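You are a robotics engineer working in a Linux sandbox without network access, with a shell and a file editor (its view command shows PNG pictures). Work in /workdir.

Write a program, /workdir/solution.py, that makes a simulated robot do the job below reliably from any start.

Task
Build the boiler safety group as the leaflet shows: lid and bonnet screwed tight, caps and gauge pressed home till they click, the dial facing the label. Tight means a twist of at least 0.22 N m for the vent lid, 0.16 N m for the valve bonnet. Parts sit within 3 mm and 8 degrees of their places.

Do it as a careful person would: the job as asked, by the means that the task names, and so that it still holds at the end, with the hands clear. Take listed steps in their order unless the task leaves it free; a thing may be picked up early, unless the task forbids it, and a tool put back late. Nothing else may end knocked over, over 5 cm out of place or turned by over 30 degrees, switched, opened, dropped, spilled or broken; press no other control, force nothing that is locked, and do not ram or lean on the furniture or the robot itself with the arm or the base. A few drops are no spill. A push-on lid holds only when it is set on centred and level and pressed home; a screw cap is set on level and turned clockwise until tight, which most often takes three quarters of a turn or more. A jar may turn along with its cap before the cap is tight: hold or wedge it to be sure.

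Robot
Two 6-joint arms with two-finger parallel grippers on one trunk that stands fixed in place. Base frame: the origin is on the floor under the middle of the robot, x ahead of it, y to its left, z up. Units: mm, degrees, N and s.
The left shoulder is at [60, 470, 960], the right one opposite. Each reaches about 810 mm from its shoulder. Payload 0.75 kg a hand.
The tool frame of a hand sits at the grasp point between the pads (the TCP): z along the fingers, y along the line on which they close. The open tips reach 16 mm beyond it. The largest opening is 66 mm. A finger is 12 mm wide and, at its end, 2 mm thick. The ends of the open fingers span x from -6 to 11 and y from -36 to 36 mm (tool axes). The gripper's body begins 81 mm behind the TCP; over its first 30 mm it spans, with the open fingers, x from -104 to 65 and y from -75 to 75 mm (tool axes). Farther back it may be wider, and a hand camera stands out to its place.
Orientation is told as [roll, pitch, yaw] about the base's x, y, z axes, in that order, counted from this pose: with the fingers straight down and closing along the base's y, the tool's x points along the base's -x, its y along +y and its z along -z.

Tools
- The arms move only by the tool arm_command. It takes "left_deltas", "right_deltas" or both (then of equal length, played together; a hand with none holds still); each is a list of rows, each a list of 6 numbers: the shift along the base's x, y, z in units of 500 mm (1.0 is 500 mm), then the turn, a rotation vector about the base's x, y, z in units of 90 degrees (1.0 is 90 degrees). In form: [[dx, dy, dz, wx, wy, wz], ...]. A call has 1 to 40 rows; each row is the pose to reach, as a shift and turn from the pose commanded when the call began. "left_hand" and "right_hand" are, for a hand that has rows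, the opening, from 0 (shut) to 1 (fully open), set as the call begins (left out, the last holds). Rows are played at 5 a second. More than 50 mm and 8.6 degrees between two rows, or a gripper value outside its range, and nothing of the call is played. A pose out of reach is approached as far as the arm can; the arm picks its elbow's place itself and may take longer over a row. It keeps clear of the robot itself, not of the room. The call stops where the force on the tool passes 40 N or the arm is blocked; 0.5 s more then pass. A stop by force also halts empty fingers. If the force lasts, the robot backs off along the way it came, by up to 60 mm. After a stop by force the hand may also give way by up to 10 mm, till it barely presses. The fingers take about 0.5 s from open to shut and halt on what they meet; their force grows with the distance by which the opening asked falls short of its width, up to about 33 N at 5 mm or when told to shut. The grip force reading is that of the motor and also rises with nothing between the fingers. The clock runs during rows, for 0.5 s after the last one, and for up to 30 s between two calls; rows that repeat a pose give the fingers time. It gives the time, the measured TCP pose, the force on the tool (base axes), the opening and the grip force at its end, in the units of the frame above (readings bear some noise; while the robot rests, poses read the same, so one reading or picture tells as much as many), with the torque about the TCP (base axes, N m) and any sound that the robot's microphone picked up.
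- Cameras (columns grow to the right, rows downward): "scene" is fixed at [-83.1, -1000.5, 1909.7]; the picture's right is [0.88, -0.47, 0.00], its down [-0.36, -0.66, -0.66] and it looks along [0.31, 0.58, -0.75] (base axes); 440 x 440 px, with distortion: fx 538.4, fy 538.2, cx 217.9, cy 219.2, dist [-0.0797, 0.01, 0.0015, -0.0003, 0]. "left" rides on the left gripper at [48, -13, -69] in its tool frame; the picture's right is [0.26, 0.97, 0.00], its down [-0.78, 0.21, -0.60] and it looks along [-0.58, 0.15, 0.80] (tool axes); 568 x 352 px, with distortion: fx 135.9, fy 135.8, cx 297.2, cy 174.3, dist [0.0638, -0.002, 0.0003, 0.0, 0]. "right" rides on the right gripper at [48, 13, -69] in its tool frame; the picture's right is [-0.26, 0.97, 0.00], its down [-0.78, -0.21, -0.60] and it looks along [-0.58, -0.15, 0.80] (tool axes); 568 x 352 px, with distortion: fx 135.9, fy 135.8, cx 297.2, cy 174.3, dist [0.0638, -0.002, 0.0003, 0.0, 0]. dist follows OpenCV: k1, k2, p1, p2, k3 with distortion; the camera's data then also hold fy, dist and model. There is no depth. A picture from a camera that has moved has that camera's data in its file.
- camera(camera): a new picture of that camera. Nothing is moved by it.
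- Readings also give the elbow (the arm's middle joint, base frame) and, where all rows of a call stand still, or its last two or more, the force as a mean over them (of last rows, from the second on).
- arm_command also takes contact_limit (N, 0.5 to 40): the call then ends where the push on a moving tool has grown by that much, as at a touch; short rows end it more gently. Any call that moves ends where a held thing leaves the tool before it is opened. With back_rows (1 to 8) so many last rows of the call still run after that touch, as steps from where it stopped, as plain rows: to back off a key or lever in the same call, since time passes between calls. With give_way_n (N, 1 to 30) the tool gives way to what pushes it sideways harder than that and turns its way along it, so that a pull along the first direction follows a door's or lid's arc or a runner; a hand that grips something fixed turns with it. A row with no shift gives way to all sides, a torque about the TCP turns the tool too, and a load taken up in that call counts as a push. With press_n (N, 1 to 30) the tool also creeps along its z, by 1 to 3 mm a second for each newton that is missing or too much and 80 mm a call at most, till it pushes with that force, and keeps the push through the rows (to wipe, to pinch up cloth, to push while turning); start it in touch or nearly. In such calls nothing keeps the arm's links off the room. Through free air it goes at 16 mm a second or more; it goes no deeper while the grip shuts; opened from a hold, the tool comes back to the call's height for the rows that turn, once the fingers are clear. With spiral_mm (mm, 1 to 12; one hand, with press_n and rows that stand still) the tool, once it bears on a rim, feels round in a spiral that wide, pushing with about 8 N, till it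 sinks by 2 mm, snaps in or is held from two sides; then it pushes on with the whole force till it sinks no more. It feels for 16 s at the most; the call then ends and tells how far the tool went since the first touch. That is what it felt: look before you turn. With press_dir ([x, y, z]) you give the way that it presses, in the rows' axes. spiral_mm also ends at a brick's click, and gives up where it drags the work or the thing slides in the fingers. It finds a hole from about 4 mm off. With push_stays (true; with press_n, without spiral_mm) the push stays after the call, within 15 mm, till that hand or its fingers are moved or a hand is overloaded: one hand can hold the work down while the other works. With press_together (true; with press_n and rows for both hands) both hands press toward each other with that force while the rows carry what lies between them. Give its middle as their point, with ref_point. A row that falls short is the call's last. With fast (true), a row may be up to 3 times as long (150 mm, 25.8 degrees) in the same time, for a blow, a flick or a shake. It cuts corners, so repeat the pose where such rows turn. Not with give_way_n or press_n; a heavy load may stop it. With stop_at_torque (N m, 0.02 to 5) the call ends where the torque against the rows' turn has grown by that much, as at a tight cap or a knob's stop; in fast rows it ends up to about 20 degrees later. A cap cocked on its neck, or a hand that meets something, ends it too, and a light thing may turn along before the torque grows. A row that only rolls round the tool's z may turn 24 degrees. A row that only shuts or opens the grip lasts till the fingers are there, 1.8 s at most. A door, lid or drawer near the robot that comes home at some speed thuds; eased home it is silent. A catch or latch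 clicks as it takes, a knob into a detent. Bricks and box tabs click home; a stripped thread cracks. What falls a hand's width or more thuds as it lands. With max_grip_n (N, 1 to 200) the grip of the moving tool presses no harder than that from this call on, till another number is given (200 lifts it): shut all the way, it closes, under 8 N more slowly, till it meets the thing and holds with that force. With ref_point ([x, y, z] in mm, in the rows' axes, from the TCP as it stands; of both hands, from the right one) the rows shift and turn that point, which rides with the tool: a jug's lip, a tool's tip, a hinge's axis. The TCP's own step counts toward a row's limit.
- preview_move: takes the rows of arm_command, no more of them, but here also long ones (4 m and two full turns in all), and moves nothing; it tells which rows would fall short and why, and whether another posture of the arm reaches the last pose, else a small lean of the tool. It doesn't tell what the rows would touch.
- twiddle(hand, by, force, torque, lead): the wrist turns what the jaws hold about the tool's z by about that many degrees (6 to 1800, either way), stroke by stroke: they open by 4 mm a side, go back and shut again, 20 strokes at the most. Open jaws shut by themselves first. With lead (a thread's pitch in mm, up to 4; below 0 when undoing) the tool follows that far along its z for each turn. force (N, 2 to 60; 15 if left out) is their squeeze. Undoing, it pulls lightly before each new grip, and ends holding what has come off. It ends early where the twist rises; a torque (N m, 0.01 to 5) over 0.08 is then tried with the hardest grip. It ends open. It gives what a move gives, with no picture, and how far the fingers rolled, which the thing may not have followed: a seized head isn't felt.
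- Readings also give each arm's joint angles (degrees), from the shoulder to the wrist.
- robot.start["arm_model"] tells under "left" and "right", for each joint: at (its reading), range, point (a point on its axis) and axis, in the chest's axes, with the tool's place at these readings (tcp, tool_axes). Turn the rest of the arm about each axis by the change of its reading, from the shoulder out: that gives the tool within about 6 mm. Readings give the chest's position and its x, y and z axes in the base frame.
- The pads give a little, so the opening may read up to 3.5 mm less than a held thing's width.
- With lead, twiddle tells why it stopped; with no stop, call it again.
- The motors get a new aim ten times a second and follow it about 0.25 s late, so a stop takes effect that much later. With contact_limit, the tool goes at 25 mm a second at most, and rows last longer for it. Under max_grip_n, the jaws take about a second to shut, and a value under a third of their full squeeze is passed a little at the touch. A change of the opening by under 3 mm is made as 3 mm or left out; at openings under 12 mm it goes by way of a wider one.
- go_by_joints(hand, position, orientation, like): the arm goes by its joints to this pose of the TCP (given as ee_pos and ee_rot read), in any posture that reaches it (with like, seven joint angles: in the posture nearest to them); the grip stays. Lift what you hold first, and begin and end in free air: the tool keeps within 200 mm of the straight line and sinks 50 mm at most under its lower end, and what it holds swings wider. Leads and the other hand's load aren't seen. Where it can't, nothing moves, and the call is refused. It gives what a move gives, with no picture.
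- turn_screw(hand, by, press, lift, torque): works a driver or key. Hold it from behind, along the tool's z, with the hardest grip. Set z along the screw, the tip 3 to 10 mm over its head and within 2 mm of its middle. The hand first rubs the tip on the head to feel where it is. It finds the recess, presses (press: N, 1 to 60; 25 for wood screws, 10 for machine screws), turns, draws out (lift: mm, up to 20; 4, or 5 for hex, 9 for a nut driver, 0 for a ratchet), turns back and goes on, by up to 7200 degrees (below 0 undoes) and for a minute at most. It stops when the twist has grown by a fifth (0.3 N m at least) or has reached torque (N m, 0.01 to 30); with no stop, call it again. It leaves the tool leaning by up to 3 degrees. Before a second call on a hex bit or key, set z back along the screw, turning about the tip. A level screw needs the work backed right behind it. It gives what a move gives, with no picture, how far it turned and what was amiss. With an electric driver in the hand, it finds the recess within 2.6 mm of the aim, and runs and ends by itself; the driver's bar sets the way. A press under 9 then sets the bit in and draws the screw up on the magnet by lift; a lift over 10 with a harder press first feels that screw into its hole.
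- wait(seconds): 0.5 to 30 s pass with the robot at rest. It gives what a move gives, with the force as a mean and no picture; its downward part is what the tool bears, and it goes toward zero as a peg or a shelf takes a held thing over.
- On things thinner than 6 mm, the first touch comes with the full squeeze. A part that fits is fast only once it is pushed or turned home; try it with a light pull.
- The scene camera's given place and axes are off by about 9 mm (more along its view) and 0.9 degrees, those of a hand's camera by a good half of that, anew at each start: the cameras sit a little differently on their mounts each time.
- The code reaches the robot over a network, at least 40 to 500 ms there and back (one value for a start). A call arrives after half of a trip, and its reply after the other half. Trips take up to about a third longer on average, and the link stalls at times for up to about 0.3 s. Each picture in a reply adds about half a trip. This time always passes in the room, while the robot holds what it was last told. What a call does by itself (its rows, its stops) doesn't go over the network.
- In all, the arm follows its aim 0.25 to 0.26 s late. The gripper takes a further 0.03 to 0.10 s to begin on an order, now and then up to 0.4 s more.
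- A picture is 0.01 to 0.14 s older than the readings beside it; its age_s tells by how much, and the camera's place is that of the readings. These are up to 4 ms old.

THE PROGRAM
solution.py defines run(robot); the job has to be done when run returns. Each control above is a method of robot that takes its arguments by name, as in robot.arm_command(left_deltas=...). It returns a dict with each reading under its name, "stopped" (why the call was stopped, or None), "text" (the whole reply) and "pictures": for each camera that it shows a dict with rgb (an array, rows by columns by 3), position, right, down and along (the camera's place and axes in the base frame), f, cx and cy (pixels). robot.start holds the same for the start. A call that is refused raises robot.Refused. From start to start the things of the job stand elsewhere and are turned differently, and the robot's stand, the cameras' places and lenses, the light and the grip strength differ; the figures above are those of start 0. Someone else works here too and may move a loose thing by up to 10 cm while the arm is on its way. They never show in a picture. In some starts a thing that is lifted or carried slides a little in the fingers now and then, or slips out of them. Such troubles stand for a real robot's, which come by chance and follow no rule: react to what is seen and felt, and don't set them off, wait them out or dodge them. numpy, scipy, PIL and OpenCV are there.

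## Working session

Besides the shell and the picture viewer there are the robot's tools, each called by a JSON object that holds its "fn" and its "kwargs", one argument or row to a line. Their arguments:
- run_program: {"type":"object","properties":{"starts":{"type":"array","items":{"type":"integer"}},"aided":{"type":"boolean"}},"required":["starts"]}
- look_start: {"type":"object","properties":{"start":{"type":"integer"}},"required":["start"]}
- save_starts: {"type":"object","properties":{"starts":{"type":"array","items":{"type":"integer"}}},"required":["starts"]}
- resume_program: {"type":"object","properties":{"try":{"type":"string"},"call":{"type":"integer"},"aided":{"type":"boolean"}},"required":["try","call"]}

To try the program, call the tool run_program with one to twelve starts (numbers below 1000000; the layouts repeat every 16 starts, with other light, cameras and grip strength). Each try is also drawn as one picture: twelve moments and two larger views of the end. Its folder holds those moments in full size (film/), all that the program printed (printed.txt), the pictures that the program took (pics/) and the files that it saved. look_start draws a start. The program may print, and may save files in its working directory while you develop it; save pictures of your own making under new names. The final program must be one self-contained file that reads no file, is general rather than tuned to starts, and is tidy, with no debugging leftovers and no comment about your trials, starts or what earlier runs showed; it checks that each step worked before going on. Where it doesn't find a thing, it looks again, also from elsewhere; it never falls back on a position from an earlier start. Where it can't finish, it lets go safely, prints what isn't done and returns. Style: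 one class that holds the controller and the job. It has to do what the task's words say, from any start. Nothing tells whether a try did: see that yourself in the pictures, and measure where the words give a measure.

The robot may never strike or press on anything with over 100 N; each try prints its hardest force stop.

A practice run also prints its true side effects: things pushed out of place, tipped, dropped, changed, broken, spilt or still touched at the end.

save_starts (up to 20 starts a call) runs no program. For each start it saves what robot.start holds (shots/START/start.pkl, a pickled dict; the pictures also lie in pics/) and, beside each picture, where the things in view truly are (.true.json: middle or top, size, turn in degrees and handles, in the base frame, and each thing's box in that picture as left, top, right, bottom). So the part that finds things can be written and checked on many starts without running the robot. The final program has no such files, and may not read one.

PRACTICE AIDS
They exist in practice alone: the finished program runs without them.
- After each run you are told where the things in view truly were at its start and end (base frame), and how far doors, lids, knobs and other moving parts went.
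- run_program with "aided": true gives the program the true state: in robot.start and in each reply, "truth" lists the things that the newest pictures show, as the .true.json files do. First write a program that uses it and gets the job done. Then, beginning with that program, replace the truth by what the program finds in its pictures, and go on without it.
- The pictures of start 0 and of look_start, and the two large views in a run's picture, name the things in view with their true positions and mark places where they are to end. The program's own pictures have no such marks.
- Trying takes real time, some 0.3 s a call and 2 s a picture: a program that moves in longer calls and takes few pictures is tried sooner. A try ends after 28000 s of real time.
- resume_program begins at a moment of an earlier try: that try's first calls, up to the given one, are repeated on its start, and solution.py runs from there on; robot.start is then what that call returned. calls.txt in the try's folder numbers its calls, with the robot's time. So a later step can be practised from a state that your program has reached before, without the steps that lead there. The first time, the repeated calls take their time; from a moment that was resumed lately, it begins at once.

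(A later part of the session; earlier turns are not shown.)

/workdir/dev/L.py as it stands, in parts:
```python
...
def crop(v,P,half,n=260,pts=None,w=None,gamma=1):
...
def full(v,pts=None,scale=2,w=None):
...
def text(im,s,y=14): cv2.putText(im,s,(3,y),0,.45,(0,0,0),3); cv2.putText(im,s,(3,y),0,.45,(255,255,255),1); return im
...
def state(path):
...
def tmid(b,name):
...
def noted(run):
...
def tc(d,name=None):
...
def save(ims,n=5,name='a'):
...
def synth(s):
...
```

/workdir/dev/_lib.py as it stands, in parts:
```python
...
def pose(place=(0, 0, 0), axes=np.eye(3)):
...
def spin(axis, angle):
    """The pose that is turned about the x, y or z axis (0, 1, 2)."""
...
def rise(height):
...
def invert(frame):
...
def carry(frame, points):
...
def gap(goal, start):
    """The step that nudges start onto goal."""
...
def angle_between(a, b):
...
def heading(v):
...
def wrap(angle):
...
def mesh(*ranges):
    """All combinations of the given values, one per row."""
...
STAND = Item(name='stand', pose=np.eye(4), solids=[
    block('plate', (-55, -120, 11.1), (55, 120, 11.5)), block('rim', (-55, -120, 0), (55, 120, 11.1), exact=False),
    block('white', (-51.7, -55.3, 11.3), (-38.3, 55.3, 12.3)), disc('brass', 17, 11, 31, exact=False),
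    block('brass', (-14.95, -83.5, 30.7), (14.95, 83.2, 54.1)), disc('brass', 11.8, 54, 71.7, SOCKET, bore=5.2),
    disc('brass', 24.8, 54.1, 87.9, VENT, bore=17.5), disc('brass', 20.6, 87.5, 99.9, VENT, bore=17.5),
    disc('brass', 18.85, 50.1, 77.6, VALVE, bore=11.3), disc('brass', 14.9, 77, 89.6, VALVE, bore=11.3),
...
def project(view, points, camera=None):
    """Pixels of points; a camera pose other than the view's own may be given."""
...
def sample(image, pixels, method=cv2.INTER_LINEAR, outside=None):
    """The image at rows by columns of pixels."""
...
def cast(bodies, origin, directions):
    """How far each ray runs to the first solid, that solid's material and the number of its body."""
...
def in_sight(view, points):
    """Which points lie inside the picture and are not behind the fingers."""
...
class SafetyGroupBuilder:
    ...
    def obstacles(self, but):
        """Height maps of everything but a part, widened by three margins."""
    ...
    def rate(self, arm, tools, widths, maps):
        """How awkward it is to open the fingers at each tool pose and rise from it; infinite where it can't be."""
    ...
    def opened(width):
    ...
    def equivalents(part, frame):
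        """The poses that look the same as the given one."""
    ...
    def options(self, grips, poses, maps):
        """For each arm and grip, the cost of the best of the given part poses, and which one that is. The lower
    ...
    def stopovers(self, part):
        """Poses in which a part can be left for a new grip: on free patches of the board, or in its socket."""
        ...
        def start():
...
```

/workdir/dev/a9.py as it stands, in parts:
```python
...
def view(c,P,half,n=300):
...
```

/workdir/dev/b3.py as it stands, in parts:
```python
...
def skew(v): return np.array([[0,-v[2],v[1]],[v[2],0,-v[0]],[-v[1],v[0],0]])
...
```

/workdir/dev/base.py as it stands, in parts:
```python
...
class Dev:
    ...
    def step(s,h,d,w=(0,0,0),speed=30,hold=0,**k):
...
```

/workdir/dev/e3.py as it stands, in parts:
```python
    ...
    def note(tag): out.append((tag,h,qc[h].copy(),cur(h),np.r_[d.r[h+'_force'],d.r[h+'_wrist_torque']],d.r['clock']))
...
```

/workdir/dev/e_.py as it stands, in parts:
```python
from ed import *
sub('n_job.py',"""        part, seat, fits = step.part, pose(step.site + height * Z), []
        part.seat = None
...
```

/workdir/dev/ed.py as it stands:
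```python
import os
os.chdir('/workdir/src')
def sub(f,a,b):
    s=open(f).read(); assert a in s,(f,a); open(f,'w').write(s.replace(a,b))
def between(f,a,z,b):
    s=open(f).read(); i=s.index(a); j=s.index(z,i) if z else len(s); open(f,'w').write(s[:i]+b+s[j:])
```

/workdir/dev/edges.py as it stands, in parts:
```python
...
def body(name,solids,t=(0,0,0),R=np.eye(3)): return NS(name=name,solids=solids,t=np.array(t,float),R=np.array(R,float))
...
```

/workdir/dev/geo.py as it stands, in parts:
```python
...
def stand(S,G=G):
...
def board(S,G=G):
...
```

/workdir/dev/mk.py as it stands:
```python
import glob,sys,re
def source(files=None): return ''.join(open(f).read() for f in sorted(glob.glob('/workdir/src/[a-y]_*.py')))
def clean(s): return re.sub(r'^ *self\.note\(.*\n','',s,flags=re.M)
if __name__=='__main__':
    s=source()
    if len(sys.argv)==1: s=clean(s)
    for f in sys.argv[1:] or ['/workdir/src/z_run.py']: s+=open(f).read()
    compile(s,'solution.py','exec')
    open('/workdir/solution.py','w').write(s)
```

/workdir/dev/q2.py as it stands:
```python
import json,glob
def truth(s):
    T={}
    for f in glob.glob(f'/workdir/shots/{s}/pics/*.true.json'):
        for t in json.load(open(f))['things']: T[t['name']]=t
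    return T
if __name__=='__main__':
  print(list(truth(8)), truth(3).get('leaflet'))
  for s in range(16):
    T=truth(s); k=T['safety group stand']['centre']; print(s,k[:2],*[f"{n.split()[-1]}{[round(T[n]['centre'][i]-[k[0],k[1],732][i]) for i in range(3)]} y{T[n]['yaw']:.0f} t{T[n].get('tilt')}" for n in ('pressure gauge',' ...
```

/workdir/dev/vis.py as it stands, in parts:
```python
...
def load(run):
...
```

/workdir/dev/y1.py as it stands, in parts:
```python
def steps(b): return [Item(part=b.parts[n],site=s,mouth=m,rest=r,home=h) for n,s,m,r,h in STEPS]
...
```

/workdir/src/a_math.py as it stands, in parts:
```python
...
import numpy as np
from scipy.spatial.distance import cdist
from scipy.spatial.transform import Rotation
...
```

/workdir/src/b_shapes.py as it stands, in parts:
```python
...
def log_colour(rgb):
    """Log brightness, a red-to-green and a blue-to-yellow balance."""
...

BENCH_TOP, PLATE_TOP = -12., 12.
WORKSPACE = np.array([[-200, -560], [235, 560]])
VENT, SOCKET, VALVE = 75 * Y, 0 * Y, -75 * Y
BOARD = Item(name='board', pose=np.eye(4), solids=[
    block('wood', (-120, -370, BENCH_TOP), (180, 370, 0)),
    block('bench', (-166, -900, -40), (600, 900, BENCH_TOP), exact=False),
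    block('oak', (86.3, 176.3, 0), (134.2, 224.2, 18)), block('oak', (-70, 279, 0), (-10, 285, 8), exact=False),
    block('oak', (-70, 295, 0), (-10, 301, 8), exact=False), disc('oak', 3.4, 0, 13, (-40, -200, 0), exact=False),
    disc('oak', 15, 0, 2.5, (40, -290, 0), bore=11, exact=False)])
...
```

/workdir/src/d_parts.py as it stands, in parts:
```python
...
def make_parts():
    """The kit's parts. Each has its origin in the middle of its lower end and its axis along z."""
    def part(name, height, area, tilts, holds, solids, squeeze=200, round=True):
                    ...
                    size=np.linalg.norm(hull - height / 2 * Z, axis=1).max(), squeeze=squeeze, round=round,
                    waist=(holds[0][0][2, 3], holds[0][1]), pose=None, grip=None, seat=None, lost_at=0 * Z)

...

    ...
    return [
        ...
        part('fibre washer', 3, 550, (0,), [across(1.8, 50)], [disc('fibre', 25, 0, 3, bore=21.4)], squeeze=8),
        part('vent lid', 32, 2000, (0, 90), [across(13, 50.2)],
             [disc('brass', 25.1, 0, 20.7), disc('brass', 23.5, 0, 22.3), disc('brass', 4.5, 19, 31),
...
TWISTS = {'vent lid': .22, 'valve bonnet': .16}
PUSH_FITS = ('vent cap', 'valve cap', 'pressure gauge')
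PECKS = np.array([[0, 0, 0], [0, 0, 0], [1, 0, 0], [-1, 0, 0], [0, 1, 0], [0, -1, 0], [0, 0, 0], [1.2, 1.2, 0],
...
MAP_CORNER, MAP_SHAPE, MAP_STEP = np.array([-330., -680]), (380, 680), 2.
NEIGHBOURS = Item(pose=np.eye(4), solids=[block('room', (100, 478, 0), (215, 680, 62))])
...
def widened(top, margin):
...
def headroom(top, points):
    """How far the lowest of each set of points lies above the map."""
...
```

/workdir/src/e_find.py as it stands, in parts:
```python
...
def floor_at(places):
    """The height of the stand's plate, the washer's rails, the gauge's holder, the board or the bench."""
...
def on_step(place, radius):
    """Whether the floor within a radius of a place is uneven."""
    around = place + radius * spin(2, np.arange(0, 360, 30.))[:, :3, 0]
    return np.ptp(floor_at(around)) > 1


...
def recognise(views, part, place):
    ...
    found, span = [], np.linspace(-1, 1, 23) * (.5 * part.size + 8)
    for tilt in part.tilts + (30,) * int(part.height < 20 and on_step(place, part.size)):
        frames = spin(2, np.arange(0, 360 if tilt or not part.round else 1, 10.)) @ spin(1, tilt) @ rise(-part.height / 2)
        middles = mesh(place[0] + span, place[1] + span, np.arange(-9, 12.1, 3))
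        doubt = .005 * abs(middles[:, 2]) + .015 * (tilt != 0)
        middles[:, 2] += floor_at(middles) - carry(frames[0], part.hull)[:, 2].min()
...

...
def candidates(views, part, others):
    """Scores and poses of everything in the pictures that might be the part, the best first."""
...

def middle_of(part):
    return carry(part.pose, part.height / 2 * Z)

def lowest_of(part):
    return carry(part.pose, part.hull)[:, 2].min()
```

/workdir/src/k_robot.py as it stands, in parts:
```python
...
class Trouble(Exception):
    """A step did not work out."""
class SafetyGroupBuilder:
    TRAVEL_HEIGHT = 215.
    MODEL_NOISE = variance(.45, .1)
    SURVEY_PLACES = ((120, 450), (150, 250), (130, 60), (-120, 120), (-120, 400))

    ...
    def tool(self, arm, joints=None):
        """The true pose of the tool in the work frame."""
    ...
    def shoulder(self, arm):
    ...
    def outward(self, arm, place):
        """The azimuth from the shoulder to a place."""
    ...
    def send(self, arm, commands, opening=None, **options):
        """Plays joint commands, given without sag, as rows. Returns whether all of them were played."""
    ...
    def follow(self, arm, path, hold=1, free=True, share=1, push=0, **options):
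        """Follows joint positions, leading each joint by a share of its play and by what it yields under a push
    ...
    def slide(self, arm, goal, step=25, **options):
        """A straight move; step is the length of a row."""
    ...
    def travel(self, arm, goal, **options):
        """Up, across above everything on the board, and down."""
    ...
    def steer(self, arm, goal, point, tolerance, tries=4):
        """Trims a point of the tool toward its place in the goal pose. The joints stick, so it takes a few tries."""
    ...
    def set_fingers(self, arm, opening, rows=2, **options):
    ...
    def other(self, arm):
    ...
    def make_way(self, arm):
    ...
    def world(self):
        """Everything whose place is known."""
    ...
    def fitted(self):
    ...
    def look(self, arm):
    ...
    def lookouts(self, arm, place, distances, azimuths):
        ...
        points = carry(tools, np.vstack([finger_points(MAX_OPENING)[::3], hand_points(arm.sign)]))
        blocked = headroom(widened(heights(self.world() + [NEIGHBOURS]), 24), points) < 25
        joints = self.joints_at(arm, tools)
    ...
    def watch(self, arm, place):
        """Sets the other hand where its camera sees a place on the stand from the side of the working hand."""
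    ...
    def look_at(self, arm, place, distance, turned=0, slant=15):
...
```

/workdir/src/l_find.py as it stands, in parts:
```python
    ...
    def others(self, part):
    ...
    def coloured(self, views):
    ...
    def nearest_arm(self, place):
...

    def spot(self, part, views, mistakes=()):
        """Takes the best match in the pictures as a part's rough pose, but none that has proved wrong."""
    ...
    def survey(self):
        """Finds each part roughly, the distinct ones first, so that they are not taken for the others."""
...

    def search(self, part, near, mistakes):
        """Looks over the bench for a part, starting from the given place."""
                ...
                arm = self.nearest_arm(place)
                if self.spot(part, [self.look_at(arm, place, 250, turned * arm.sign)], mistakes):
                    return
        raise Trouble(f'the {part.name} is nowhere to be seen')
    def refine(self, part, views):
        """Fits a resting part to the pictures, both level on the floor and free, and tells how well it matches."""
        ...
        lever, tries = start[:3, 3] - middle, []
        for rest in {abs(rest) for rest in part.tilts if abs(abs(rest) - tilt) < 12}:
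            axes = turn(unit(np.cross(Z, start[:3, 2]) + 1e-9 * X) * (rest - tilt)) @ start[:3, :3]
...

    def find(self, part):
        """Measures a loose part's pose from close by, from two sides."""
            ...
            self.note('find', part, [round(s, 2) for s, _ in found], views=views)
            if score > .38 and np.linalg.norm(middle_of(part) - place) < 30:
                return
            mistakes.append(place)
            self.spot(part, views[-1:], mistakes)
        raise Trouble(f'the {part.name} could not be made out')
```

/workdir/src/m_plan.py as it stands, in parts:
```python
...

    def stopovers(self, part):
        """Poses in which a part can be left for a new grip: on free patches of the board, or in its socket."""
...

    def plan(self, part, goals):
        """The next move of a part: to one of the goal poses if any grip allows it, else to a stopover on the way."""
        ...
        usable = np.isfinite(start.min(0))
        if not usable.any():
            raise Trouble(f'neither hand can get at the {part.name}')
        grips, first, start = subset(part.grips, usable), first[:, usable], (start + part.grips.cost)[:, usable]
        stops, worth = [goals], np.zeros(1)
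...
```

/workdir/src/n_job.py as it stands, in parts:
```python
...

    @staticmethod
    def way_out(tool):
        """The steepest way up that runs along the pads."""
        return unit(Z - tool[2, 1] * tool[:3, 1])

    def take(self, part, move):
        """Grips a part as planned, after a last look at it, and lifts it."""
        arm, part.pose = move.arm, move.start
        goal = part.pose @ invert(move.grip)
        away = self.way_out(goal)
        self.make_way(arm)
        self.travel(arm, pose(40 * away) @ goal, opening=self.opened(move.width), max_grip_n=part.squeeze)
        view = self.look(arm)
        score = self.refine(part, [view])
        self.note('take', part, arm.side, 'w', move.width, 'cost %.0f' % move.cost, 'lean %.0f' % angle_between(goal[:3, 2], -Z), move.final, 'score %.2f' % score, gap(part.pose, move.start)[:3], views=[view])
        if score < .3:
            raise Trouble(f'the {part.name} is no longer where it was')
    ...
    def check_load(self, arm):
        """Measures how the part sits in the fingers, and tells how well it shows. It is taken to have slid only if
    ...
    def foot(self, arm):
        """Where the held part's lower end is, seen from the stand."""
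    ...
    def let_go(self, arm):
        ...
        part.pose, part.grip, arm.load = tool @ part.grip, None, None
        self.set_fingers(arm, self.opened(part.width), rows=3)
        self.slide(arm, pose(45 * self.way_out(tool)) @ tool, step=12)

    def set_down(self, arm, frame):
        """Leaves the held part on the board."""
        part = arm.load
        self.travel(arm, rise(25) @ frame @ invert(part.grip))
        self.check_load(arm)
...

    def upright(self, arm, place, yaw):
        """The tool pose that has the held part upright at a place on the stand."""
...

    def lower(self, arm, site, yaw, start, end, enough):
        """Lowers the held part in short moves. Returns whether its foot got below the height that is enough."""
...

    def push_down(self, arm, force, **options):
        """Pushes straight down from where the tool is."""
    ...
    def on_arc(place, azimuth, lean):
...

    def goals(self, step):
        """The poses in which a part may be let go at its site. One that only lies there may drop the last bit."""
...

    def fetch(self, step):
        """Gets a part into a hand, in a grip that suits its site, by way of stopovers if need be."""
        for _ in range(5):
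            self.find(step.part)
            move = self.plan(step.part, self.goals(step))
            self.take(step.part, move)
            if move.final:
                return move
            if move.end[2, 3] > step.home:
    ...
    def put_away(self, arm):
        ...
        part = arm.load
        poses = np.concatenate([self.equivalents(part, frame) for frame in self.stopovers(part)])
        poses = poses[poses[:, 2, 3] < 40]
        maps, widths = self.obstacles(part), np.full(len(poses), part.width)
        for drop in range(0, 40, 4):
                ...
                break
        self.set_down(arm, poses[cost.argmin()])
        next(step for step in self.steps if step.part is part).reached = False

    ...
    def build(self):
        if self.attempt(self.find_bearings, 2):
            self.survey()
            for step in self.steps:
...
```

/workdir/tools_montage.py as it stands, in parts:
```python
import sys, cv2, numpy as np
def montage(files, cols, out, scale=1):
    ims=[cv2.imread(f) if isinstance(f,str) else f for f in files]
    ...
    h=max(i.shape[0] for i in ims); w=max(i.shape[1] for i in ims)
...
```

```bash
cd /workdir/dev; cp -r ../src /workdir/src_bak_035; cat > e1.py <<'E'
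from ed import *
between('n_job.py','    def lower(self','    def push_down','''    def lower(self, arm, step, yaw, height):
        """Lowers the held part from above its site. If it catches, it feels round for the hole. Returns whether
        its foot came down to about that height."""
        enough, place = min(height + 3, step.mouth - 3), step.site
        low = min(height - 2 * (height == step.rest), step.mouth - 7)
        for level in np.linspace(step.mouth - 7, low, int(np.ceil((step.mouth - 7 - low) / 11)) + 1):
            self.slide(arm, self.upright(arm, place + level * Z, yaw), step=3, free=False)
            self.note('lower', arm.load, level, self.foot(arm) - step.site, arm.force.round())
            if self.foot(arm)[2] > max(level + 4.5, enough):
                break
        if self.foot(arm)[2] > enough:
            self.send(arm, np.tile(arm.joints + arm.play, (3, 1)), press_n=5, press_dir=[0, 0, -1], spiral_mm=5)
            self.note('spiral', arm.load, self.foot(arm) - step.site, arm.force.round())
            if self.foot(arm)[2] < height - 1 and height > step.rest:
                self.slide(arm, rise(height - self.foot(arm)[2]) @ self.tool(arm), step=3)
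        return self.foot(arm)[2] < enough

    def release_height(self, arm, step, yaw, strict):
        """The height at which the fingers have room to open, as the part now sits in them."""
        heights = self.release_heights(step)
        tools = self.upright(arm, step.site + (heights[:, None] + 1) * Z, yaw)
        cost = self.rate(arm, tools, np.full(len(tools), arm.load.width), self.obstacles(arm.load)) + .25 * heights
        if strict and not np.isfinite(cost.min()):
            raise Trouble(f'the {arm.load.name} has slid in the fingers')
        return heights[::-1][cost[::-1].argmin()]

    def insert(self, arm, step, end):
        """Carries the held part to its site and lowers it into place, measuring it anew before each try."""
        part, planned, yaw = arm.load, arm.load.grip, heading((invert(self.stand.pose) @ end)[:3, 0])
        above = step.site + (step.mouth + 5) * Z
        self.travel(arm, self.upright(arm, above + 20 * Z, yaw))
        self.watch(arm, carry(self.stand.pose, above + 5 * Z))
        self.check_load(arm)
        step.reached = True
        for _ in range(5):
            self.slide(arm, self.upright(arm, above + 3 * Z, yaw), step=6)
            self.check_load(arm)
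            slid = abs(gap(part.grip, planned))
            height = self.release_height(arm, step, yaw, slid[3:].max() > 8 or slid[:3].max() > 6)
            self.steer(arm, self.upright(arm, above + self.skew(), yaw), part.grip[:3, 3], .7)
            self.note('aimed', arm.load, self.foot(arm) - step.site, height)
            if self.lower(arm, step, yaw, height):
                return
            self.stand_pushed = True
        raise Trouble(f'the {part.name} does not go in')

'''.replace(' + self.skew()',''))
between('n_job.py','    def goals(self','    def fetch','''    @staticmethod
    def release_heights(step):
        """The heights at which a part may be let go. One that only lies there may drop the last bit."""
        return np.arange(step.rest, step.mouth - 5, 4)[:5 if step.rest == step.home else 1]

    def goals(self, step):
        """The poses in which a part may be let go at its site."""
        height, yaw = mesh(self.release_heights(step), np.arange(0, 360 if step.part.round else 1, 10)).T
        return self.stand.pose @ pose(step.site + height[:, None] * Z) @ spin(2, yaw)

''')
sub('n_job.py','''        self.set_fingers(arm, self.opened(part.width), rows=3)
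        self.slide(arm, pose(45 * self.way_out(tool)) @ tool, step=12)
''','''        self.set_fingers(arm, self.opened(part.width), rows=3)
        if arm.opening < self.opened(part.width) - 5:
            self.set_fingers(arm, arm.opening, rows=1)
            self.slide(arm, rise(10) @ tool, step=3)
            self.set_fingers(arm, self.opened(part.width), rows=3)
        self.slide(arm, pose(45 * self.way_out(tool)) @ tool, step=12)
''')
between('n_job.py','        poses = np.concatenate([self.equivalents(part, frame) for frame in self.stopovers(part)])','        maps, widths','''        poses = np.concatenate([self.equivalents(part, frame) for frame in self.stopovers(part, as_held=True)])
        poses = poses[poses[:, 2, 3] < 40]
''')
between('d_parts.py','PECKS =','\n\n# -----','')
between('l_find.py','    def spot(self','    def search','''    def spot(self, parts, views, mistakes=()):
        """Takes the best matches in the pictures as rough poses of the parts, but none that has proved wrong.
        Where two parts claim one place, the better match keeps it."""
        fixed = [self.stand] + self.fitted()
        matches = [(*match, part) for part in parts for match in candidates(self.coloured(views), part, fixed)]
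        for part in parts:
            part.pose = None
        for score, frame, part in sorted(matches, key=lambda match: -match[0]):
            claim = Item(**dict(vars(part), pose=frame))
            rivals = [other for other in self.others(part)[1:] if other.seat is None and overlap(claim, other)]
            if (part.pose is None and score > max([.25] + [rival.score for rival in rivals])
                    and all(np.linalg.norm(middle_of(claim) - place) > 20 for place in mistakes)):
                part.pose, part.score = frame, score
                for rival in rivals:
                    rival.pose = None

''')
sub('l_find.py','''                if self.spot(part, [self.look_at(arm, place, 250, turned * arm.sign)], mistakes):
''','''                self.spot([part], [self.look_at(arm, place, 250, turned * arm.sign)], mistakes)
                if part.pose is not None:
''')
sub('l_find.py','self.spot(part, views[-1:], mistakes)','self.spot([part], views[-1:], mistakes)')
sub('n_job.py','self.survey()','self.spot(self.parts.values(), self.views)')
sub('d_parts.py','pose=None, grip=None,','pose=None, score=0, grip=None,')
sub('e_find.py','def lowest_of','''def overlap(one, other):
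    """Whether the middle of either part lies straight above or below the other part."""
    return any(np.isfinite(cast([a], middle_of(b) + 200 * Z, -Z)[0][0]) for a, b in ((one, other), (other, one)))


def lowest_of''')
sub('k_robot.py','blocked = headroom(widened(heights(self.world() + [NEIGHBOURS]), 24), points) < 25','blocked = headroom(widened(heights(self.world() + [NEIGHBOURS]), 24).clip(58), points) < 25')
E
python e1.py; cat > u2.py <<'E'
from L import *
for path in sys.argv[1:]:
    b=state(path); b.stand=Item(**vars(STAND)); b.parts={p.name:p for p in make_parts()}; t=time.time()
    b.spot(b.parts.values(),b.views); out=path+' %d views %.0fs '%(len(b.views),time.time()-t)
    for n,p in b.parts.items():
        if n not in b.robot.truth: out+=f' {n}:notruth'; continue
        if p.pose is None: out+=f' [{n}:MISSING {tmid(b,n)}]'; continue
        h=carry(p.pose,p.hull); e=np.linalg.norm(((h.max(0)+h.min(0))/2-tmid(b,n))[:2]); dt=angle_between(p.pose[:3,2],Z)-b.robot.truth[n]['tilt']
        out+=' %.2f'%p.score+(f'[{n} err {e:.0f} dtilt {dt:.0f}]' if e>8 or abs(dt)>10 else '')
    print(out,flush=True)
E
ls -d ../runs/02[26]_* | tr '\n' ' '; (python u2.py $(for s in 160 161 162 164 165 167 168 171; do echo 035_start$s/s0; done) > o1.txt 2>&1 &) ; python u2.py 035_start172/s0 035_start174/s0 026_start3/s1 022_start6/s1 022_start9/s1 022_start10/s1 022_start13/s1 022_start15/s1; sleep 5; cat o1.txt
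```

```text
../runs/022_start0 ../runs/022_start1 ../runs/022_start10 ../runs/022_start13 ../runs/022_start14 ../runs/022_start15 ../runs/022_start4 ../runs/022_start5 ../runs/022_start8 ../runs/022_start9 ../runs/026_start11 ../runs/026_start12 ../runs/026_start2 ../runs/026_start3 ../runs/026_start6 ../runs/026_start7 035_start172/s0 18 views 41s  0.66 0.62 0.81 0.57 0.37[valve spindle err 87 dtilt 0] 0.38 0.64[spring collar err 87 dtilt 0] 0.71 0.71 0.62
035_start174/s0 18 views 40s  0.58 0.61 0.80 0.32 0.76 0.55 0.66 0.65 0.60 0.54
026_start3/s1 18 views 46s  0.55 0.50 0.80 0.53 0.67 0.48 0.70 0.63 0.64 0.47
035_start160/s0 18 views 40s  0.62 0.59 0.78 0.49 0.73 0.46 0.73 0.70 0.66 0.53
035_start161/s0 18 views 40s  0.64 0.60 0.78 0.42 0.60 0.43 0.67 0.65 0.70 0.57
035_start162/s0 18 views 37s  0.63 0.54 0.79 0.60 0.47 0.58 0.65 0.70 0.55[valve cap err 7 dtilt 30] 0.59Traceback (most recent call last):
  File "/workdir/dev/u2.py", line 3, in <module>
    b=state(path); b.stand=Item(**vars(STAND)); b.parts={p.name:p for p in make_parts()}; t=time.time()
  File "/workdir/dev/L.py", line 38, in state
    return load_state(SafetyGroupBuilder,Dummy(),'/workdir/runs/'+path+'.pkl')
  File "<string>", line 39, in load_state
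FileNotFoundError: [Errno 2] No such file or directory: '/workdir/runs/022_start6/s1.pkl'
```

```bash
cd /workdir/dev; cat o1.txt | tail -5; cat > e1.py <<'E'
from ed import *
between('l_find.py','    def spot(self','    def search','''    def spot(self, parts, views, mistakes=()):
        """Takes rough poses of the parts from the pictures, but none that has proved wrong. The places are shared
        out among all loose parts so that the matches are best in all; earlier matches count for less."""
        loose = [part for part in self.parts.values() if part.seat is None]
        fixed, claims = [self.stand] + self.fitted(), []
        for k, part in enumerate(loose):
            if part.name in (wanted.name for wanted in parts):
                matches = [(score, frame) for score, frame in candidates(self.coloured(views), part, fixed)
                           if all(np.linalg.norm(carry(frame, part.height / 2 * Z) - place) > 20 for place in mistakes)]
            else:
                matches = [(.2 + .6 * (part.score - .2), part.pose)] * (part.pose is not None)
            claims += [Item(**dict(vars(part), score=score, pose=frame, number=k)) for score, frame in matches]
        places, best = [], {}
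        for claim in sorted((claim for claim in claims if claim.score > .2), key=lambda claim: -claim.score):
            place = next((k for k, first in enumerate(places) if overlap(claim, first)), len(places))
            places += [claim] * (place == len(places))
            best.setdefault((claim.number, place), claim)
        worth = np.zeros((len(loose), len(places)))
        for pair, claim in best.items():
            worth[pair] = claim.score - .2
        shared = [best[pair] for pair in zip(*linear_sum_assignment(worth, maximize=True)) if pair in best]
        for part in loose:
            part.pose = None
        for claim in shared:
            loose[claim.number].pose = claim.pose

''')
sub('l_find.py',"matches = [(.2 + .6 * (part.score - .2), part.pose)] * (part.pose is not None)","matches = [(.42, part.pose)] * (part.pose is not None)")
sub('l_find.py',"matches are best in all; earlier matches count for less.","matches are best in all; an earlier match counts as a fair one.")
sub('l_find.py',"claim.score > .2)","claim.score > .25)")
sub('d_parts.py','pose=None, score=0, grip=None,','pose=None, grip=None,')
sub('a_math.py','from scipy.spatial.distance','from scipy.optimize import linear_sum_assignment\nfrom scipy.spatial.distance')
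E
python e1.py; sed -i "s/out+=' %.2f'%p.score+(/out+=(/" u2.py;  (python u2.py $(for s in 171 172 164 165 167 168; do echo 035_start$s/s0; done) 026_start11/s1 > o1.txt 2>&1 &) ; python u2.py 026_start6/s1 022_start9/s1 022_start10/s1 022_start13/s1 022_start15/s1 026_start12/s1 022_start14/s1; sleep 5; cat o1.txt
```

```text
035_start160/s0 18 views 40s  0.62 0.59 0.78 0.49 0.73 0.46 0.73 0.70 0.66 0.53
035_start161/s0 18 views 40s  0.64 0.60 0.78 0.42 0.60 0.43 0.67 0.65 0.70 0.57
035_start162/s0 18 views 37s  0.63 0.54 0.79 0.60 0.47 0.58 0.65 0.70 0.55[valve cap err 7 dtilt 30] 0.59
035_start164/s0 18 views 19s  0.53 0.62 0.79 0.60 0.74 0.56 0.60 0.65 0.45[valve cap err 8 dtilt 90] 0.58
035_start165/s0 18 views 16s  0.57 0.63 0.80 0.53 0.80 0.53 0.68 0.71 0.63 0.47Traceback (most recent call last):
  File "/workdir/dev/u2.py", line 3, in <module>
    b=state(path); b.stand=Item(**vars(STAND)); b.parts={p.name:p for p in make_parts()}; t=time.time()
  File "/workdir/dev/L.py", line 38, in state
    return load_state(SafetyGroupBuilder,Dummy(),'/workdir/runs/'+path+'.pkl')
  File "<string>", line 39, in load_state
FileNotFoundError: [Errno 2] No such file or directory: '/workdir/runs/026_start6/s1.pkl'
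```

```bash
cd /workdir/dev; python u2.py 022_start9/s1 022_start10/s1 022_start13/s1 022_start15/s1 026_start12/s1 022_start14/s1; sleep 15; cat o1.txt
```

```text
035_start167/s0 18 views 38s  0.63 0.60 0.79 0.44[vent cap err 5 dtilt 30] 0.74 0.50 0.73 0.61 0.59 0.52Traceback (most recent call last):
  File "/workdir/dev/u2.py", line 4, in <module>
    b.spot(b.parts.values(),b.views); out=path+' %d views %.0fs '%(len(b.views),time.time()-t)
    ~~~~~~^^^^^^^^^^^^^^^^^^^^^^^^^^
  File "/workdir/dev/_lib.py", line 1187, in spot
    matches = [(score, frame) for score, frame in candidates(self.coloured(views), part, fixed)
                                                             ~~~~~~~~~~~~~^^^^^^^
  File "/workdir/dev/_lib.py", line 1173, in coloured
    if view.shares is None:
       ^^^^^^^^^^^
AttributeError: 'types.SimpleNamespace' object has no attribute 'shares'
```

```bash
cd /workdir/dev; pkill -f u2.py; sed -i 's/; t=time.time()$/; t=time.time(); [vars(v).setdefault("shares",None) for v in b.views]/' u2.py; (python u2.py $(for s in 171 172 164 168; do echo 035_start$s/s0; done) 026_start11/s1 > o2.txt 2>&1 &) ; python u2.py 022_start9/s1 022_start10/s1 022_start13/s1 022_start15/s1 026_start12/s1 022_start14/s1; sleep 5; cat o2.txt
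```

```text
022_start9/s1 18 views 42s 
022_start10/s1 18 views 45s [vent cap err 1 dtilt 30]
022_start13/s1 18 views 34s [spring collar err 1 dtilt 30]
022_start15/s1 18 views 31s  [valve spindle:MISSING [-177.  -67.  -10.]]
026_start12/s1 18 views 33s  [float:MISSING [-150.  154.   12.]][vent cap err 3 dtilt 90] [spring:MISSING [  23. -380.    5.]]
022_start14/s1 18 views 12s [vent cap err 2 dtilt -90]
035_start171/s0 18 views 42s 
035_start172/s0 18 views 40s 
035_start164/s0 18 views 31s [valve cap err 8 dtilt 90]
035_start168/s0 18 views 39s 
026_start11/s1 18 views 31s 
```

```bash
cd /workdir/dev; cat > u1.py <<'E'
from L import *
ims=[]
for path,n,half in (('022_start15/s1','valve spindle',60),('022_start13/s1','pressure gauge',90)):
    b=state(path); P=tmid(b,n); print(b.robot.truth[n])
    V=sorted([v for v in b.views if in_sight(v,P[None])[0]],key=lambda v:np.linalg.norm(v.camera[:3,3]-P))[:5]
    ims+=[crop(v,P,half,300) for v in V]; ims+=[ims[0]*0]*(-len(ims)%5); print([v.camera[:3,3].round() for v in V])
save(ims)
E
python u1.py
```

```text
{'name': 'valve spindle', 'centre': [346.0, -97.0, 722.0], 'size': [20.0, 20.0, 60.0], 'yaw': -37.0, 'tilt': 106, 'foot_top_z': [703.0, 742.0]}
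[array([-128., -119.,  263.]), array([-124.,  113.,  273.]), array([  8., 217., 253.])]
{'name': 'pressure gauge', 'centre': [610.0, 16.0, 747.0], 'size': [50.0, 24.0, 73.0], 'yaw': 93.0, 'tilt': 95, 'foot_top_z': [732.0, 761.0]}
[array([  16., -158.,  207.]), array([-75., -56., 211.]), array([-21.,  41., 235.]), array([ 52., 103., 246.]), array([ -13., -208.,  239.])]
```

View /workdir/v/a.png

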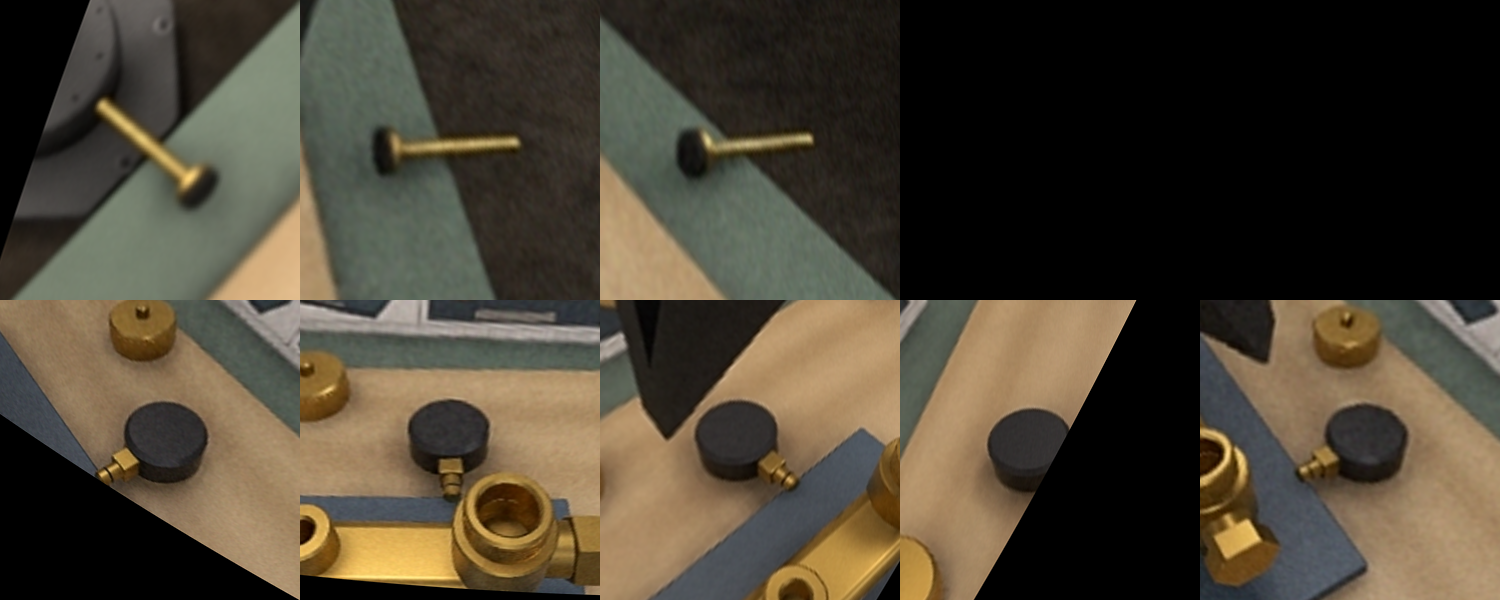

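```bash
cd /workdir/dev; cat > u3.py <<'E'
from L import *
b=synth(13); p=b.parts['pressure gauge']
for st in b.steps[:-1]: st.part.seat=pose(st.site+st.home*Z)
print(p.pose[:3,3],p.pose[:3,2],p.pose[:3,0])
for dx in (0,-15,-25,-35,-45):
    out=[]
    for dy in (-40,-30,-15,0,15,30,40):
        if np.hypot(dx,dy)>48: out.append('      -     '); continue
        b.stand.pose=pose((dx,dy,0)); maps=b.obstacles(p); c,f=b.options(p.grips,p.pose[None],maps); c=c+p.grips.cost
        out.append('%5.0f/%5.0f '%tuple(c.min(1)))
    print(dx,*out)
E
python u3.py; python - <<'E'
import pickle
s=pickle.load(open('/workdir/shots/13/start.pkl','rb')); m=s['arm_model']['left']
print([j['range'] for j in m['joints']] if 'joints' in m else m)
E
```

```text
[ 50.4  -56.45  19.5 ] [ 0.99  0.05 -0.09] [0.09 0.   1.  ]
0   inf/  inf    inf/  inf    inf/  inf    inf/  inf    inf/  inf    inf/  inf    inf/  inf 
-15   inf/  inf    inf/  inf    inf/  inf    inf/  inf    inf/  inf    inf/  inf    inf/  inf 
-25   inf/  inf     49/  inf     50/  inf     50/  inf    inf/  inf    inf/  inf    inf/  inf 
-35       -         33/  inf     33/  inf     31/  inf     41/  inf     53/  inf        -     
-45       -            -         29/  inf     26/  inf     30/  inf        -            -     
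{'at': [42.78, 16.02, 0.0, 82.37, 0.07, 82.57, 42.56], 'range': [[-175.0, 175.0], [-104.0, 70.0], [0.0, 0.0], [2.0, 178.0], [-175.0, 175.0], [-105.0, 126.0], [-175.0, 175.0]], 'point': [[60.0, 470.0, -48.0], [60.0, 470.0, 0.0], [60.0, 470.0, 0.0], [162.8, 374.9, 271.9], [308.0, 240.5, 242.7], [380.6, 173.3, 228.1], [379.2, 174.4, 123.4]], 'axis': [[0.0, 0.0, -1.0], [0.6792, 0.734, 0.0], [0.0, 0.0, 0.0], [0.6792, 0.734, 0.0], [-0.7261, 0.6719, 0.146], [0.6791, 0.7341, -0.0012], [0.0132, -0.0105, 0.9999]], 'slides': [False, False, False, False, False, False, False], 'tcp': [378.0, 175.4, 28.4], 'tool_axes': [[-0.9999, 0.0027, 0.0124], [0.0029, 0.9999, 0.0105], [-0.0124, 0.0105, -0.9999]]}
```

```bash
cd /workdir/dev; grep -n "cap" ../runs/035_start174/notes.txt | cut -c1-170 | grep -v "lower\|aimed\|press" ; cat > u1.py <<'E'
from L import *
ims=[]
for d in noted('035_start174'):
    if d.name in('vent cap','valve cap') and d.tag in('find','take'):
        for v in d.views:
            ims.append(text(crop(v,tc(d),25,300,gamma=.6),f'{d.n} {d.tag} {d.name}'))
save(ims[:15])
E
python u1.py
```

```text
41:188 392 find cap (0.57 0.49 0.55)  |T [-94.0 414.0 -4.0] err [-0.2 1.0 0.1] foot -14.0 tilt 90/90
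42:190 398 take cap left w 16.4 cost 19 lean 30 True score 0.66 [0.6 -0.2 0.1]  |T [-94.0 414.0 -4.0] err [-0.0 0.9 0.2] foot -14.0 tilt 90/90
43:197 409 shut cap [0.6 -0.2 -0.0] [-0.8 0.1 -0.5] 14.8  |T [-94.0 414.0 -4.0] err [-0.0 0.9 0.2] foot -13.0 tilt 90/90
44:202 419 load cap ([1.0 0.1 0.6 -1.3] 0.82 74) ([0.6 0.1 0.9 -5.1] 0.83 74)  |T [-4.0 75.0 155.0] err [-0.2 -0.1 0.4] foot 147.0 tilt 1/1
45:205 421 load cap ([0.2 -0.0 -0.1 -0.8] 0.9 72) ([-0.0 -0.0 -0.0 -2.4] 0.89 72)  |T [1.0 76.0 138.0] err [-0.4 0.5 0.2] foot 130.0 tilt 1/1
50:215 433 seat cap (112.8 0.39 91) (113 0.39 95) (121.9 0.08 130) (124.6 0.03 129) [-1.4 1.1 -1.0 0.7 -2.2 0.0]  |T [-1.0 75.0 121.0] err [1.1 0.4 -0.5] foot 114.0 tilt 
132:479 939 find cap (0.74 0.71 0.48)  |T [-132.0 -295.0 3.0] err [-0.3 -0.7 1.7] foot -14.0 tilt 32/28
133:481 944 take cap right w 30.2 cost 3 lean 7 True score 0.78 [1.3 -0.2 -0.2]  |T [-132.0 -295.0 3.0] err [0.6 -0.9 1.2] foot -14.0 tilt 32/32
134:485 952 shut cap [-0.4 -0.5 0.8] [0.9 -0.2 -0.1] 28.5  |T [-132.0 -295.0 3.0] err [0.6 -0.9 1.2] foot -14.0 tilt 32/32
135:490 962 load cap ([0.7 -0.1 1.6 1.4] 0.84 104) ([0.7 -0.1 1.8 1.4] 0.83 105)  |T [0.0 -75.0 162.0] err [0.8 -0.6 1.0] foot 153.0 tilt 1/1
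136:493 964 load cap ([0.2 -0.0 0.2 -1.2] 0.8 103) ([0.2 -0.0 0.2 -1.7] 0.81 103)  |T [-2.0 -76.0 145.0] err [1.2 -1.1 0.9] foot 136.0 tilt 1/1
142:504 978 seat cap (121 0.79 161) (121.1 0.79 163) (121.1 0.78 163) (121.1 0.8 162) [0.0 -0.2 0.4 -0.4 -0.2 0.0]  |T [-1.0 -76.0 130.0] err [0.5 -0.7 0.1] foot 121.0 ti
```

View /workdir/v/a.png

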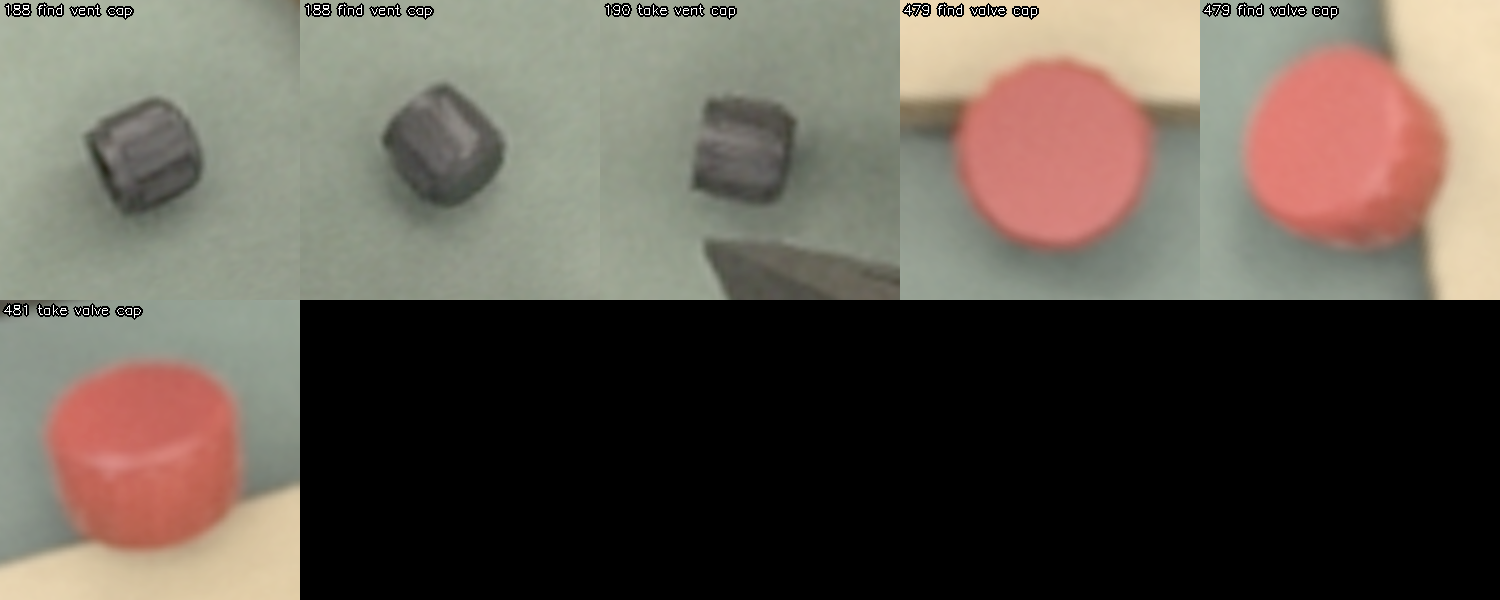

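```bash
cd /workdir/dev; cat > e1.py <<'E'
from ed import *
# resting tilts
sub('b_shapes.py',"BENCH_TOP, PLATE_TOP = -12., 12.","BENCH_EDGE, BENCH_TOP, PLATE_TOP = -166., -12., 12.")
sub('b_shapes.py',"(-166, -900, -40)","(BENCH_EDGE, -900, -40)")
sub('e_find.py',"return np.ptp(floor_at(around)) > 1","return np.ptp(floor_at(around)) > 1 or place[0] - radius < BENCH_EDGE")
sub('e_find.py',"""    for tilt in part.tilts + (30,) * int(part.height < 20 and on_step(place, part.size)):
""","""    slanted = (30,) if part.height < 20 else tuple(tilt + more for tilt in part.tilts[1:3] for more in (-10, 10))
    for tilt in part.tilts + slanted * int(on_step(place, part.size)):
""")
sub('e_find.py',"doubt = .005 * abs(middles[:, 2]) + .015 * (tilt != 0)","doubt = .005 * abs(middles[:, 2]) + .015 * (tilt != 0) + .02 * (tilt not in part.tilts)")
sub('e_find.py',"def middle_of","""def hollowness(view, part):
    \"\"\"Whether a view shows a cap's foot or its top, and how much darker than its edge that end is in the middle.\"\"\"
    foot = (view.camera[:3, 3] - middle_of(part)) @ part.pose[:3, 2] < 0
    circle = spin(2, np.arange(0, 360, 15.))[:, :3, 0] * part.solids[0].half[0]
    rings = np.array([share * circle + (0 if foot else part.height) * Z for share in (.1, .25, .7)])
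    light = np.median(log_colour(sample(view.rgb, project(view, carry(part.pose, rings))))[..., 0], 1)
    return foot, light[2] - light[:2].mean()


def middle_of""")
sub('d_parts.py',"part('vent lid', 32, 2000, (0, 90)","part('vent lid', 32, 2000, (0, 90, 154)")
sub('l_find.py',"""            if score > .38 and np.linalg.norm(middle_of(part) - place) < 30:
                return
""","""            if score > .38 and np.linalg.norm(middle_of(part) - place) < 30:
                if part.name in CAPS:
                    self.tell_ends(part, views)
                return
""")
sub('l_find.py',"    def find(self",'''    def tell_ends(self, part, views):
        """A cap's outline hardly tells which end is open, so look into one of them."""
        place, axis = middle_of(part), part.pose[:3, 2]
        if abs(axis[2]) < .6:
            arm = self.nearest_arm(place)
            turned = wrap(2 * (heading(axis) - self.outward(arm, place))) / 2
            views = [self.look_at(arm, place, 150, turned + aside, 50) for aside in (-15, 15)]
            self.refine(part, views)
        foot, depth = np.mean([hollowness(view, part) for view in views], 0)
        self.note('ends', part, [hollowness(view, part) for view in views], views=views)
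        if (foot > .5) != (depth > .2):
            part.pose = part.pose @ rise(part.height) @ spin(1, 180)

    def find(self''')
sub('l_find.py',"for rest in {abs(rest) for rest in part.tilts if abs(abs(rest) - tilt) < 12}:","for rest in {abs(rest) for rest in part.tilts + (180,) if abs(abs(rest) - tilt) < 12}:")
sub('d_parts.py',"PUSH_FITS = ('vent cap', 'valve cap', 'pressure gauge')","CAPS = ('vent cap', 'valve cap')\nPUSH_FITS = CAPS + ('pressure gauge',)")
between('m_plan.py','    def stopovers(self','    def plan(self','''    def free_patches(self, part):
        """For each arm, a place on the board with room for a part."""
        top = heights([BOARD] + self.others(part))
        room = cv2.distanceTransform(np.uint8(abs(top) < .1), cv2.DIST_L2, 3) * MAP_STEP
        for arm in self.arms:
            places = mesh(np.arange(-80, 100, 10), arm.sign * np.arange(150, 340, 10), [0])
            free = room[tuple(((places[:, :2] - MAP_CORNER) / MAP_STEP).astype(int).T)]
            reach = np.linalg.norm(places - self.shoulder(arm), axis=1)
            yield places[np.argmax(np.minimum(free, part.size + 40) - .1 * abs(reach - 480))]

    @staticmethod
    def resting(part, place, turned):
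        """The poses in which a part, turned in one of the given ways, rests on the board."""
        turned = turned @ rise(-part.height / 2)
        return list(pose(place - carry(turned[0], part.hull)[:, 2].min() * Z) @ turned)

    def stopovers(self, part):
        """Poses in which a part can be left for a new grip: on free patches of the board, or in its socket."""
        frames, yaws = [], spin(2, np.arange(0, 360, 30.))
        for place in self.free_patches(part):
            for tilt in part.tilts[:2] if part.round else (np.copysign(90, -part.pose[2, 0] - .3),):
                frames += self.resting(part, place, yaws[:None if tilt else 1] @ spin(1, tilt))
        return frames + ([] if part.round else list(self.stand.pose @ pose(SOCKET + 62 * Z) @ yaws))

    def access(self, part):
        """The cost of the best way to pick a part up."""
        cost, _ = self.options(part.grips, self.equivalents(part, part.pose), self.obstacles(part))
        return (cost + part.grips.cost).min()

    def best_stand_place(self, part):
        """Where to slide the stand, within what is allowed, so that a hand gets at a part behind it."""
        home, found = self.stand.pose, []
        loose = widened(heights([body for body in self.others(part)[1:] if body.seat is None] + [part]), 2)
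        plate = mesh(np.linspace(-55, 55, 23), np.linspace(-120, 120, 49), [1])
        for place in STAND_SHIFT * spin(2, np.arange(0, 360, 30.))[:, :3, 0]:
            self.stand.pose = pose(place, home[:3, :3])
            if headroom(loose, carry(self.stand.pose, plate)) > 0:
                found.append((self.access(part), place))
        self.stand.pose = home
        cost, place = min(found, key=lambda pair: pair[0], default=(np.inf, None))
        if not np.isfinite(cost):
            raise Trouble(f'neither hand can get at the {part.name}')
        return place

''')
sub('m_plan.py',"""        if not usable.any():
            raise Trouble(f'neither hand can get at the {part.name}')
""","")
sub('k_robot.py',"    TRAVEL_HEIGHT = 215.\n","    TRAVEL_HEIGHT = 215.\n    STAND_SHIFT = 36.\n")
sub('m_plan.py',"in STAND_SHIFT","in self.STAND_SHIFT")
between('n_job.py','        poses = np.concatenate([self.equivalents(part, frame) for frame in self.stopovers(part, as_held','        self.set_down(arm, poses','''        held = spin(2, np.arange(0, 360, 20.)) @ pose(axes=(self.tool(arm) @ part.grip)[:3, :3])
        proper = np.concatenate([self.equivalents(part, frame) for frame in self.stopovers(part) if frame[2, 3] < 40])
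        poses = np.concatenate([proper] + [self.resting(part, place, held) for place in self.free_patches(part)])
        maps, widths = self.obstacles(part), np.full(len(poses), part.width)
        for drop in range(0, 40, 4):
            cost = self.rate(arm, rise(drop) @ poses @ invert(part.grip), widths, maps)
            cost[len(proper):] += 100
            if np.isfinite(cost.min()):
                break
''')
sub('n_job.py',"        self.set_down(arm, poses[cost.argmin()])\n","        self.set_down(arm, rise(drop) @ poses[-1 - cost[::-1].argmin()])\n")
sub('n_job.py',"""            self.find(step.part)
""","""            self.find(step.part)
            if not np.isfinite(self.access(step.part)):
                self.shift_stand(self.best_stand_place(step.part))
                continue
""")
sub('n_job.py',"""        self.make_way(arm)
        self.travel(arm, rise(40) @ start(), opening=opening, max_grip_n=200)
        self.look(arm)
        if not self.slide(arm, start(), step=10, contact_limit=20):
            raise Trouble(f'the hand met something on its way to the {part.name}')
""","""        self.reach_round(arm, start(), opening)
""")
sub('n_job.py',"    def upright(self",'''    def reach_round(self, arm, tool, opening):
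        """Brings the open fingers down round something on the stand."""
        self.make_way(arm)
        self.travel(arm, rise(40) @ tool, opening=opening, max_grip_n=200)
        self.look(arm)
        if not self.slide(arm, tool, step=10, contact_limit=20):
            raise Trouble('the hand met something on the stand')

    def shift_stand(self, place):
        """Takes the stand by the gauge's socket and slides it over the board."""
        azimuth, lean = mesh(range(0, 360, 10), range(0, 50, 5)).T
        tools, maps = self.on_arc(carry(self.stand.pose, SOCKET + 65 * Z), azimuth, lean), self.obstacles(None)
        cost = np.array([self.rate(arm, tools, np.full(len(tools), 30), maps) for arm in self.arms])
        if not np.isfinite(cost.min()):
            raise Trouble('neither hand can get at the stand')
        arm, tool = self.arms[cost.min(1).argmin()], tools[cost.min(0).argmin()]
        self.reach_round(arm, tool, self.opened(30))
        self.steer(arm, tool, 0 * Z, 1, 3)
        self.set_fingers(arm, 0, rows=6)
        before = self.tool(arm)
        self.slide(arm, pose((place - self.stand.pose[:3, 3]) * [1, 1, 0]) @ before, step=3, free=False)
        self.follow(arm, arm.joints[None], free=False)
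        self.stand.pose = pose(gap(self.tool(arm), before)[:3] * [1, 1, 0]) @ self.stand.pose
        self.note('shifted', None, place, self.stand.pose[:3, 3], arm.opening, arm.force.round(), cost.min())
        self.stand_pushed = True
        self.set_fingers(arm, self.opened(30), rows=3)
        self.slide(arm, rise(70) @ self.tool(arm), step=12)
        self.look(arm)

    def upright(self''')
E
python e1.py; cat > u3.py <<'E'
from L import *
b=synth(13); p=b.parts['pressure gauge']
for st in b.steps[:-1]: st.part.seat=pose(st.site+st.home*Z)
t=time.time(); print(b.access(p), b.best_stand_place(p), time.time()-t)
azimuth, lean = mesh(range(0, 360, 10), range(0, 50, 5)).T
tools, maps = b.on_arc(carry(b.stand.pose, SOCKET + 65 * Z), azimuth, lean), b.obstacles(None)
cost = np.array([b.rate(arm, tools, np.full(len(tools), 30), maps) for arm in b.arms]); print(cost.min(1),azimuth[cost.argmin(1)],lean[cost.argmin(1)])
E
python u3.py; python u2.py 022_start15/s1
```

```text
inf [-36.   0.   0.] 0.7817165851593018
[inf inf] [0. 0.] [0. 0.]
022_start15/s1 18 views 25s  [valve spindle:MISSING [-177.  -67.  -10.]]
```

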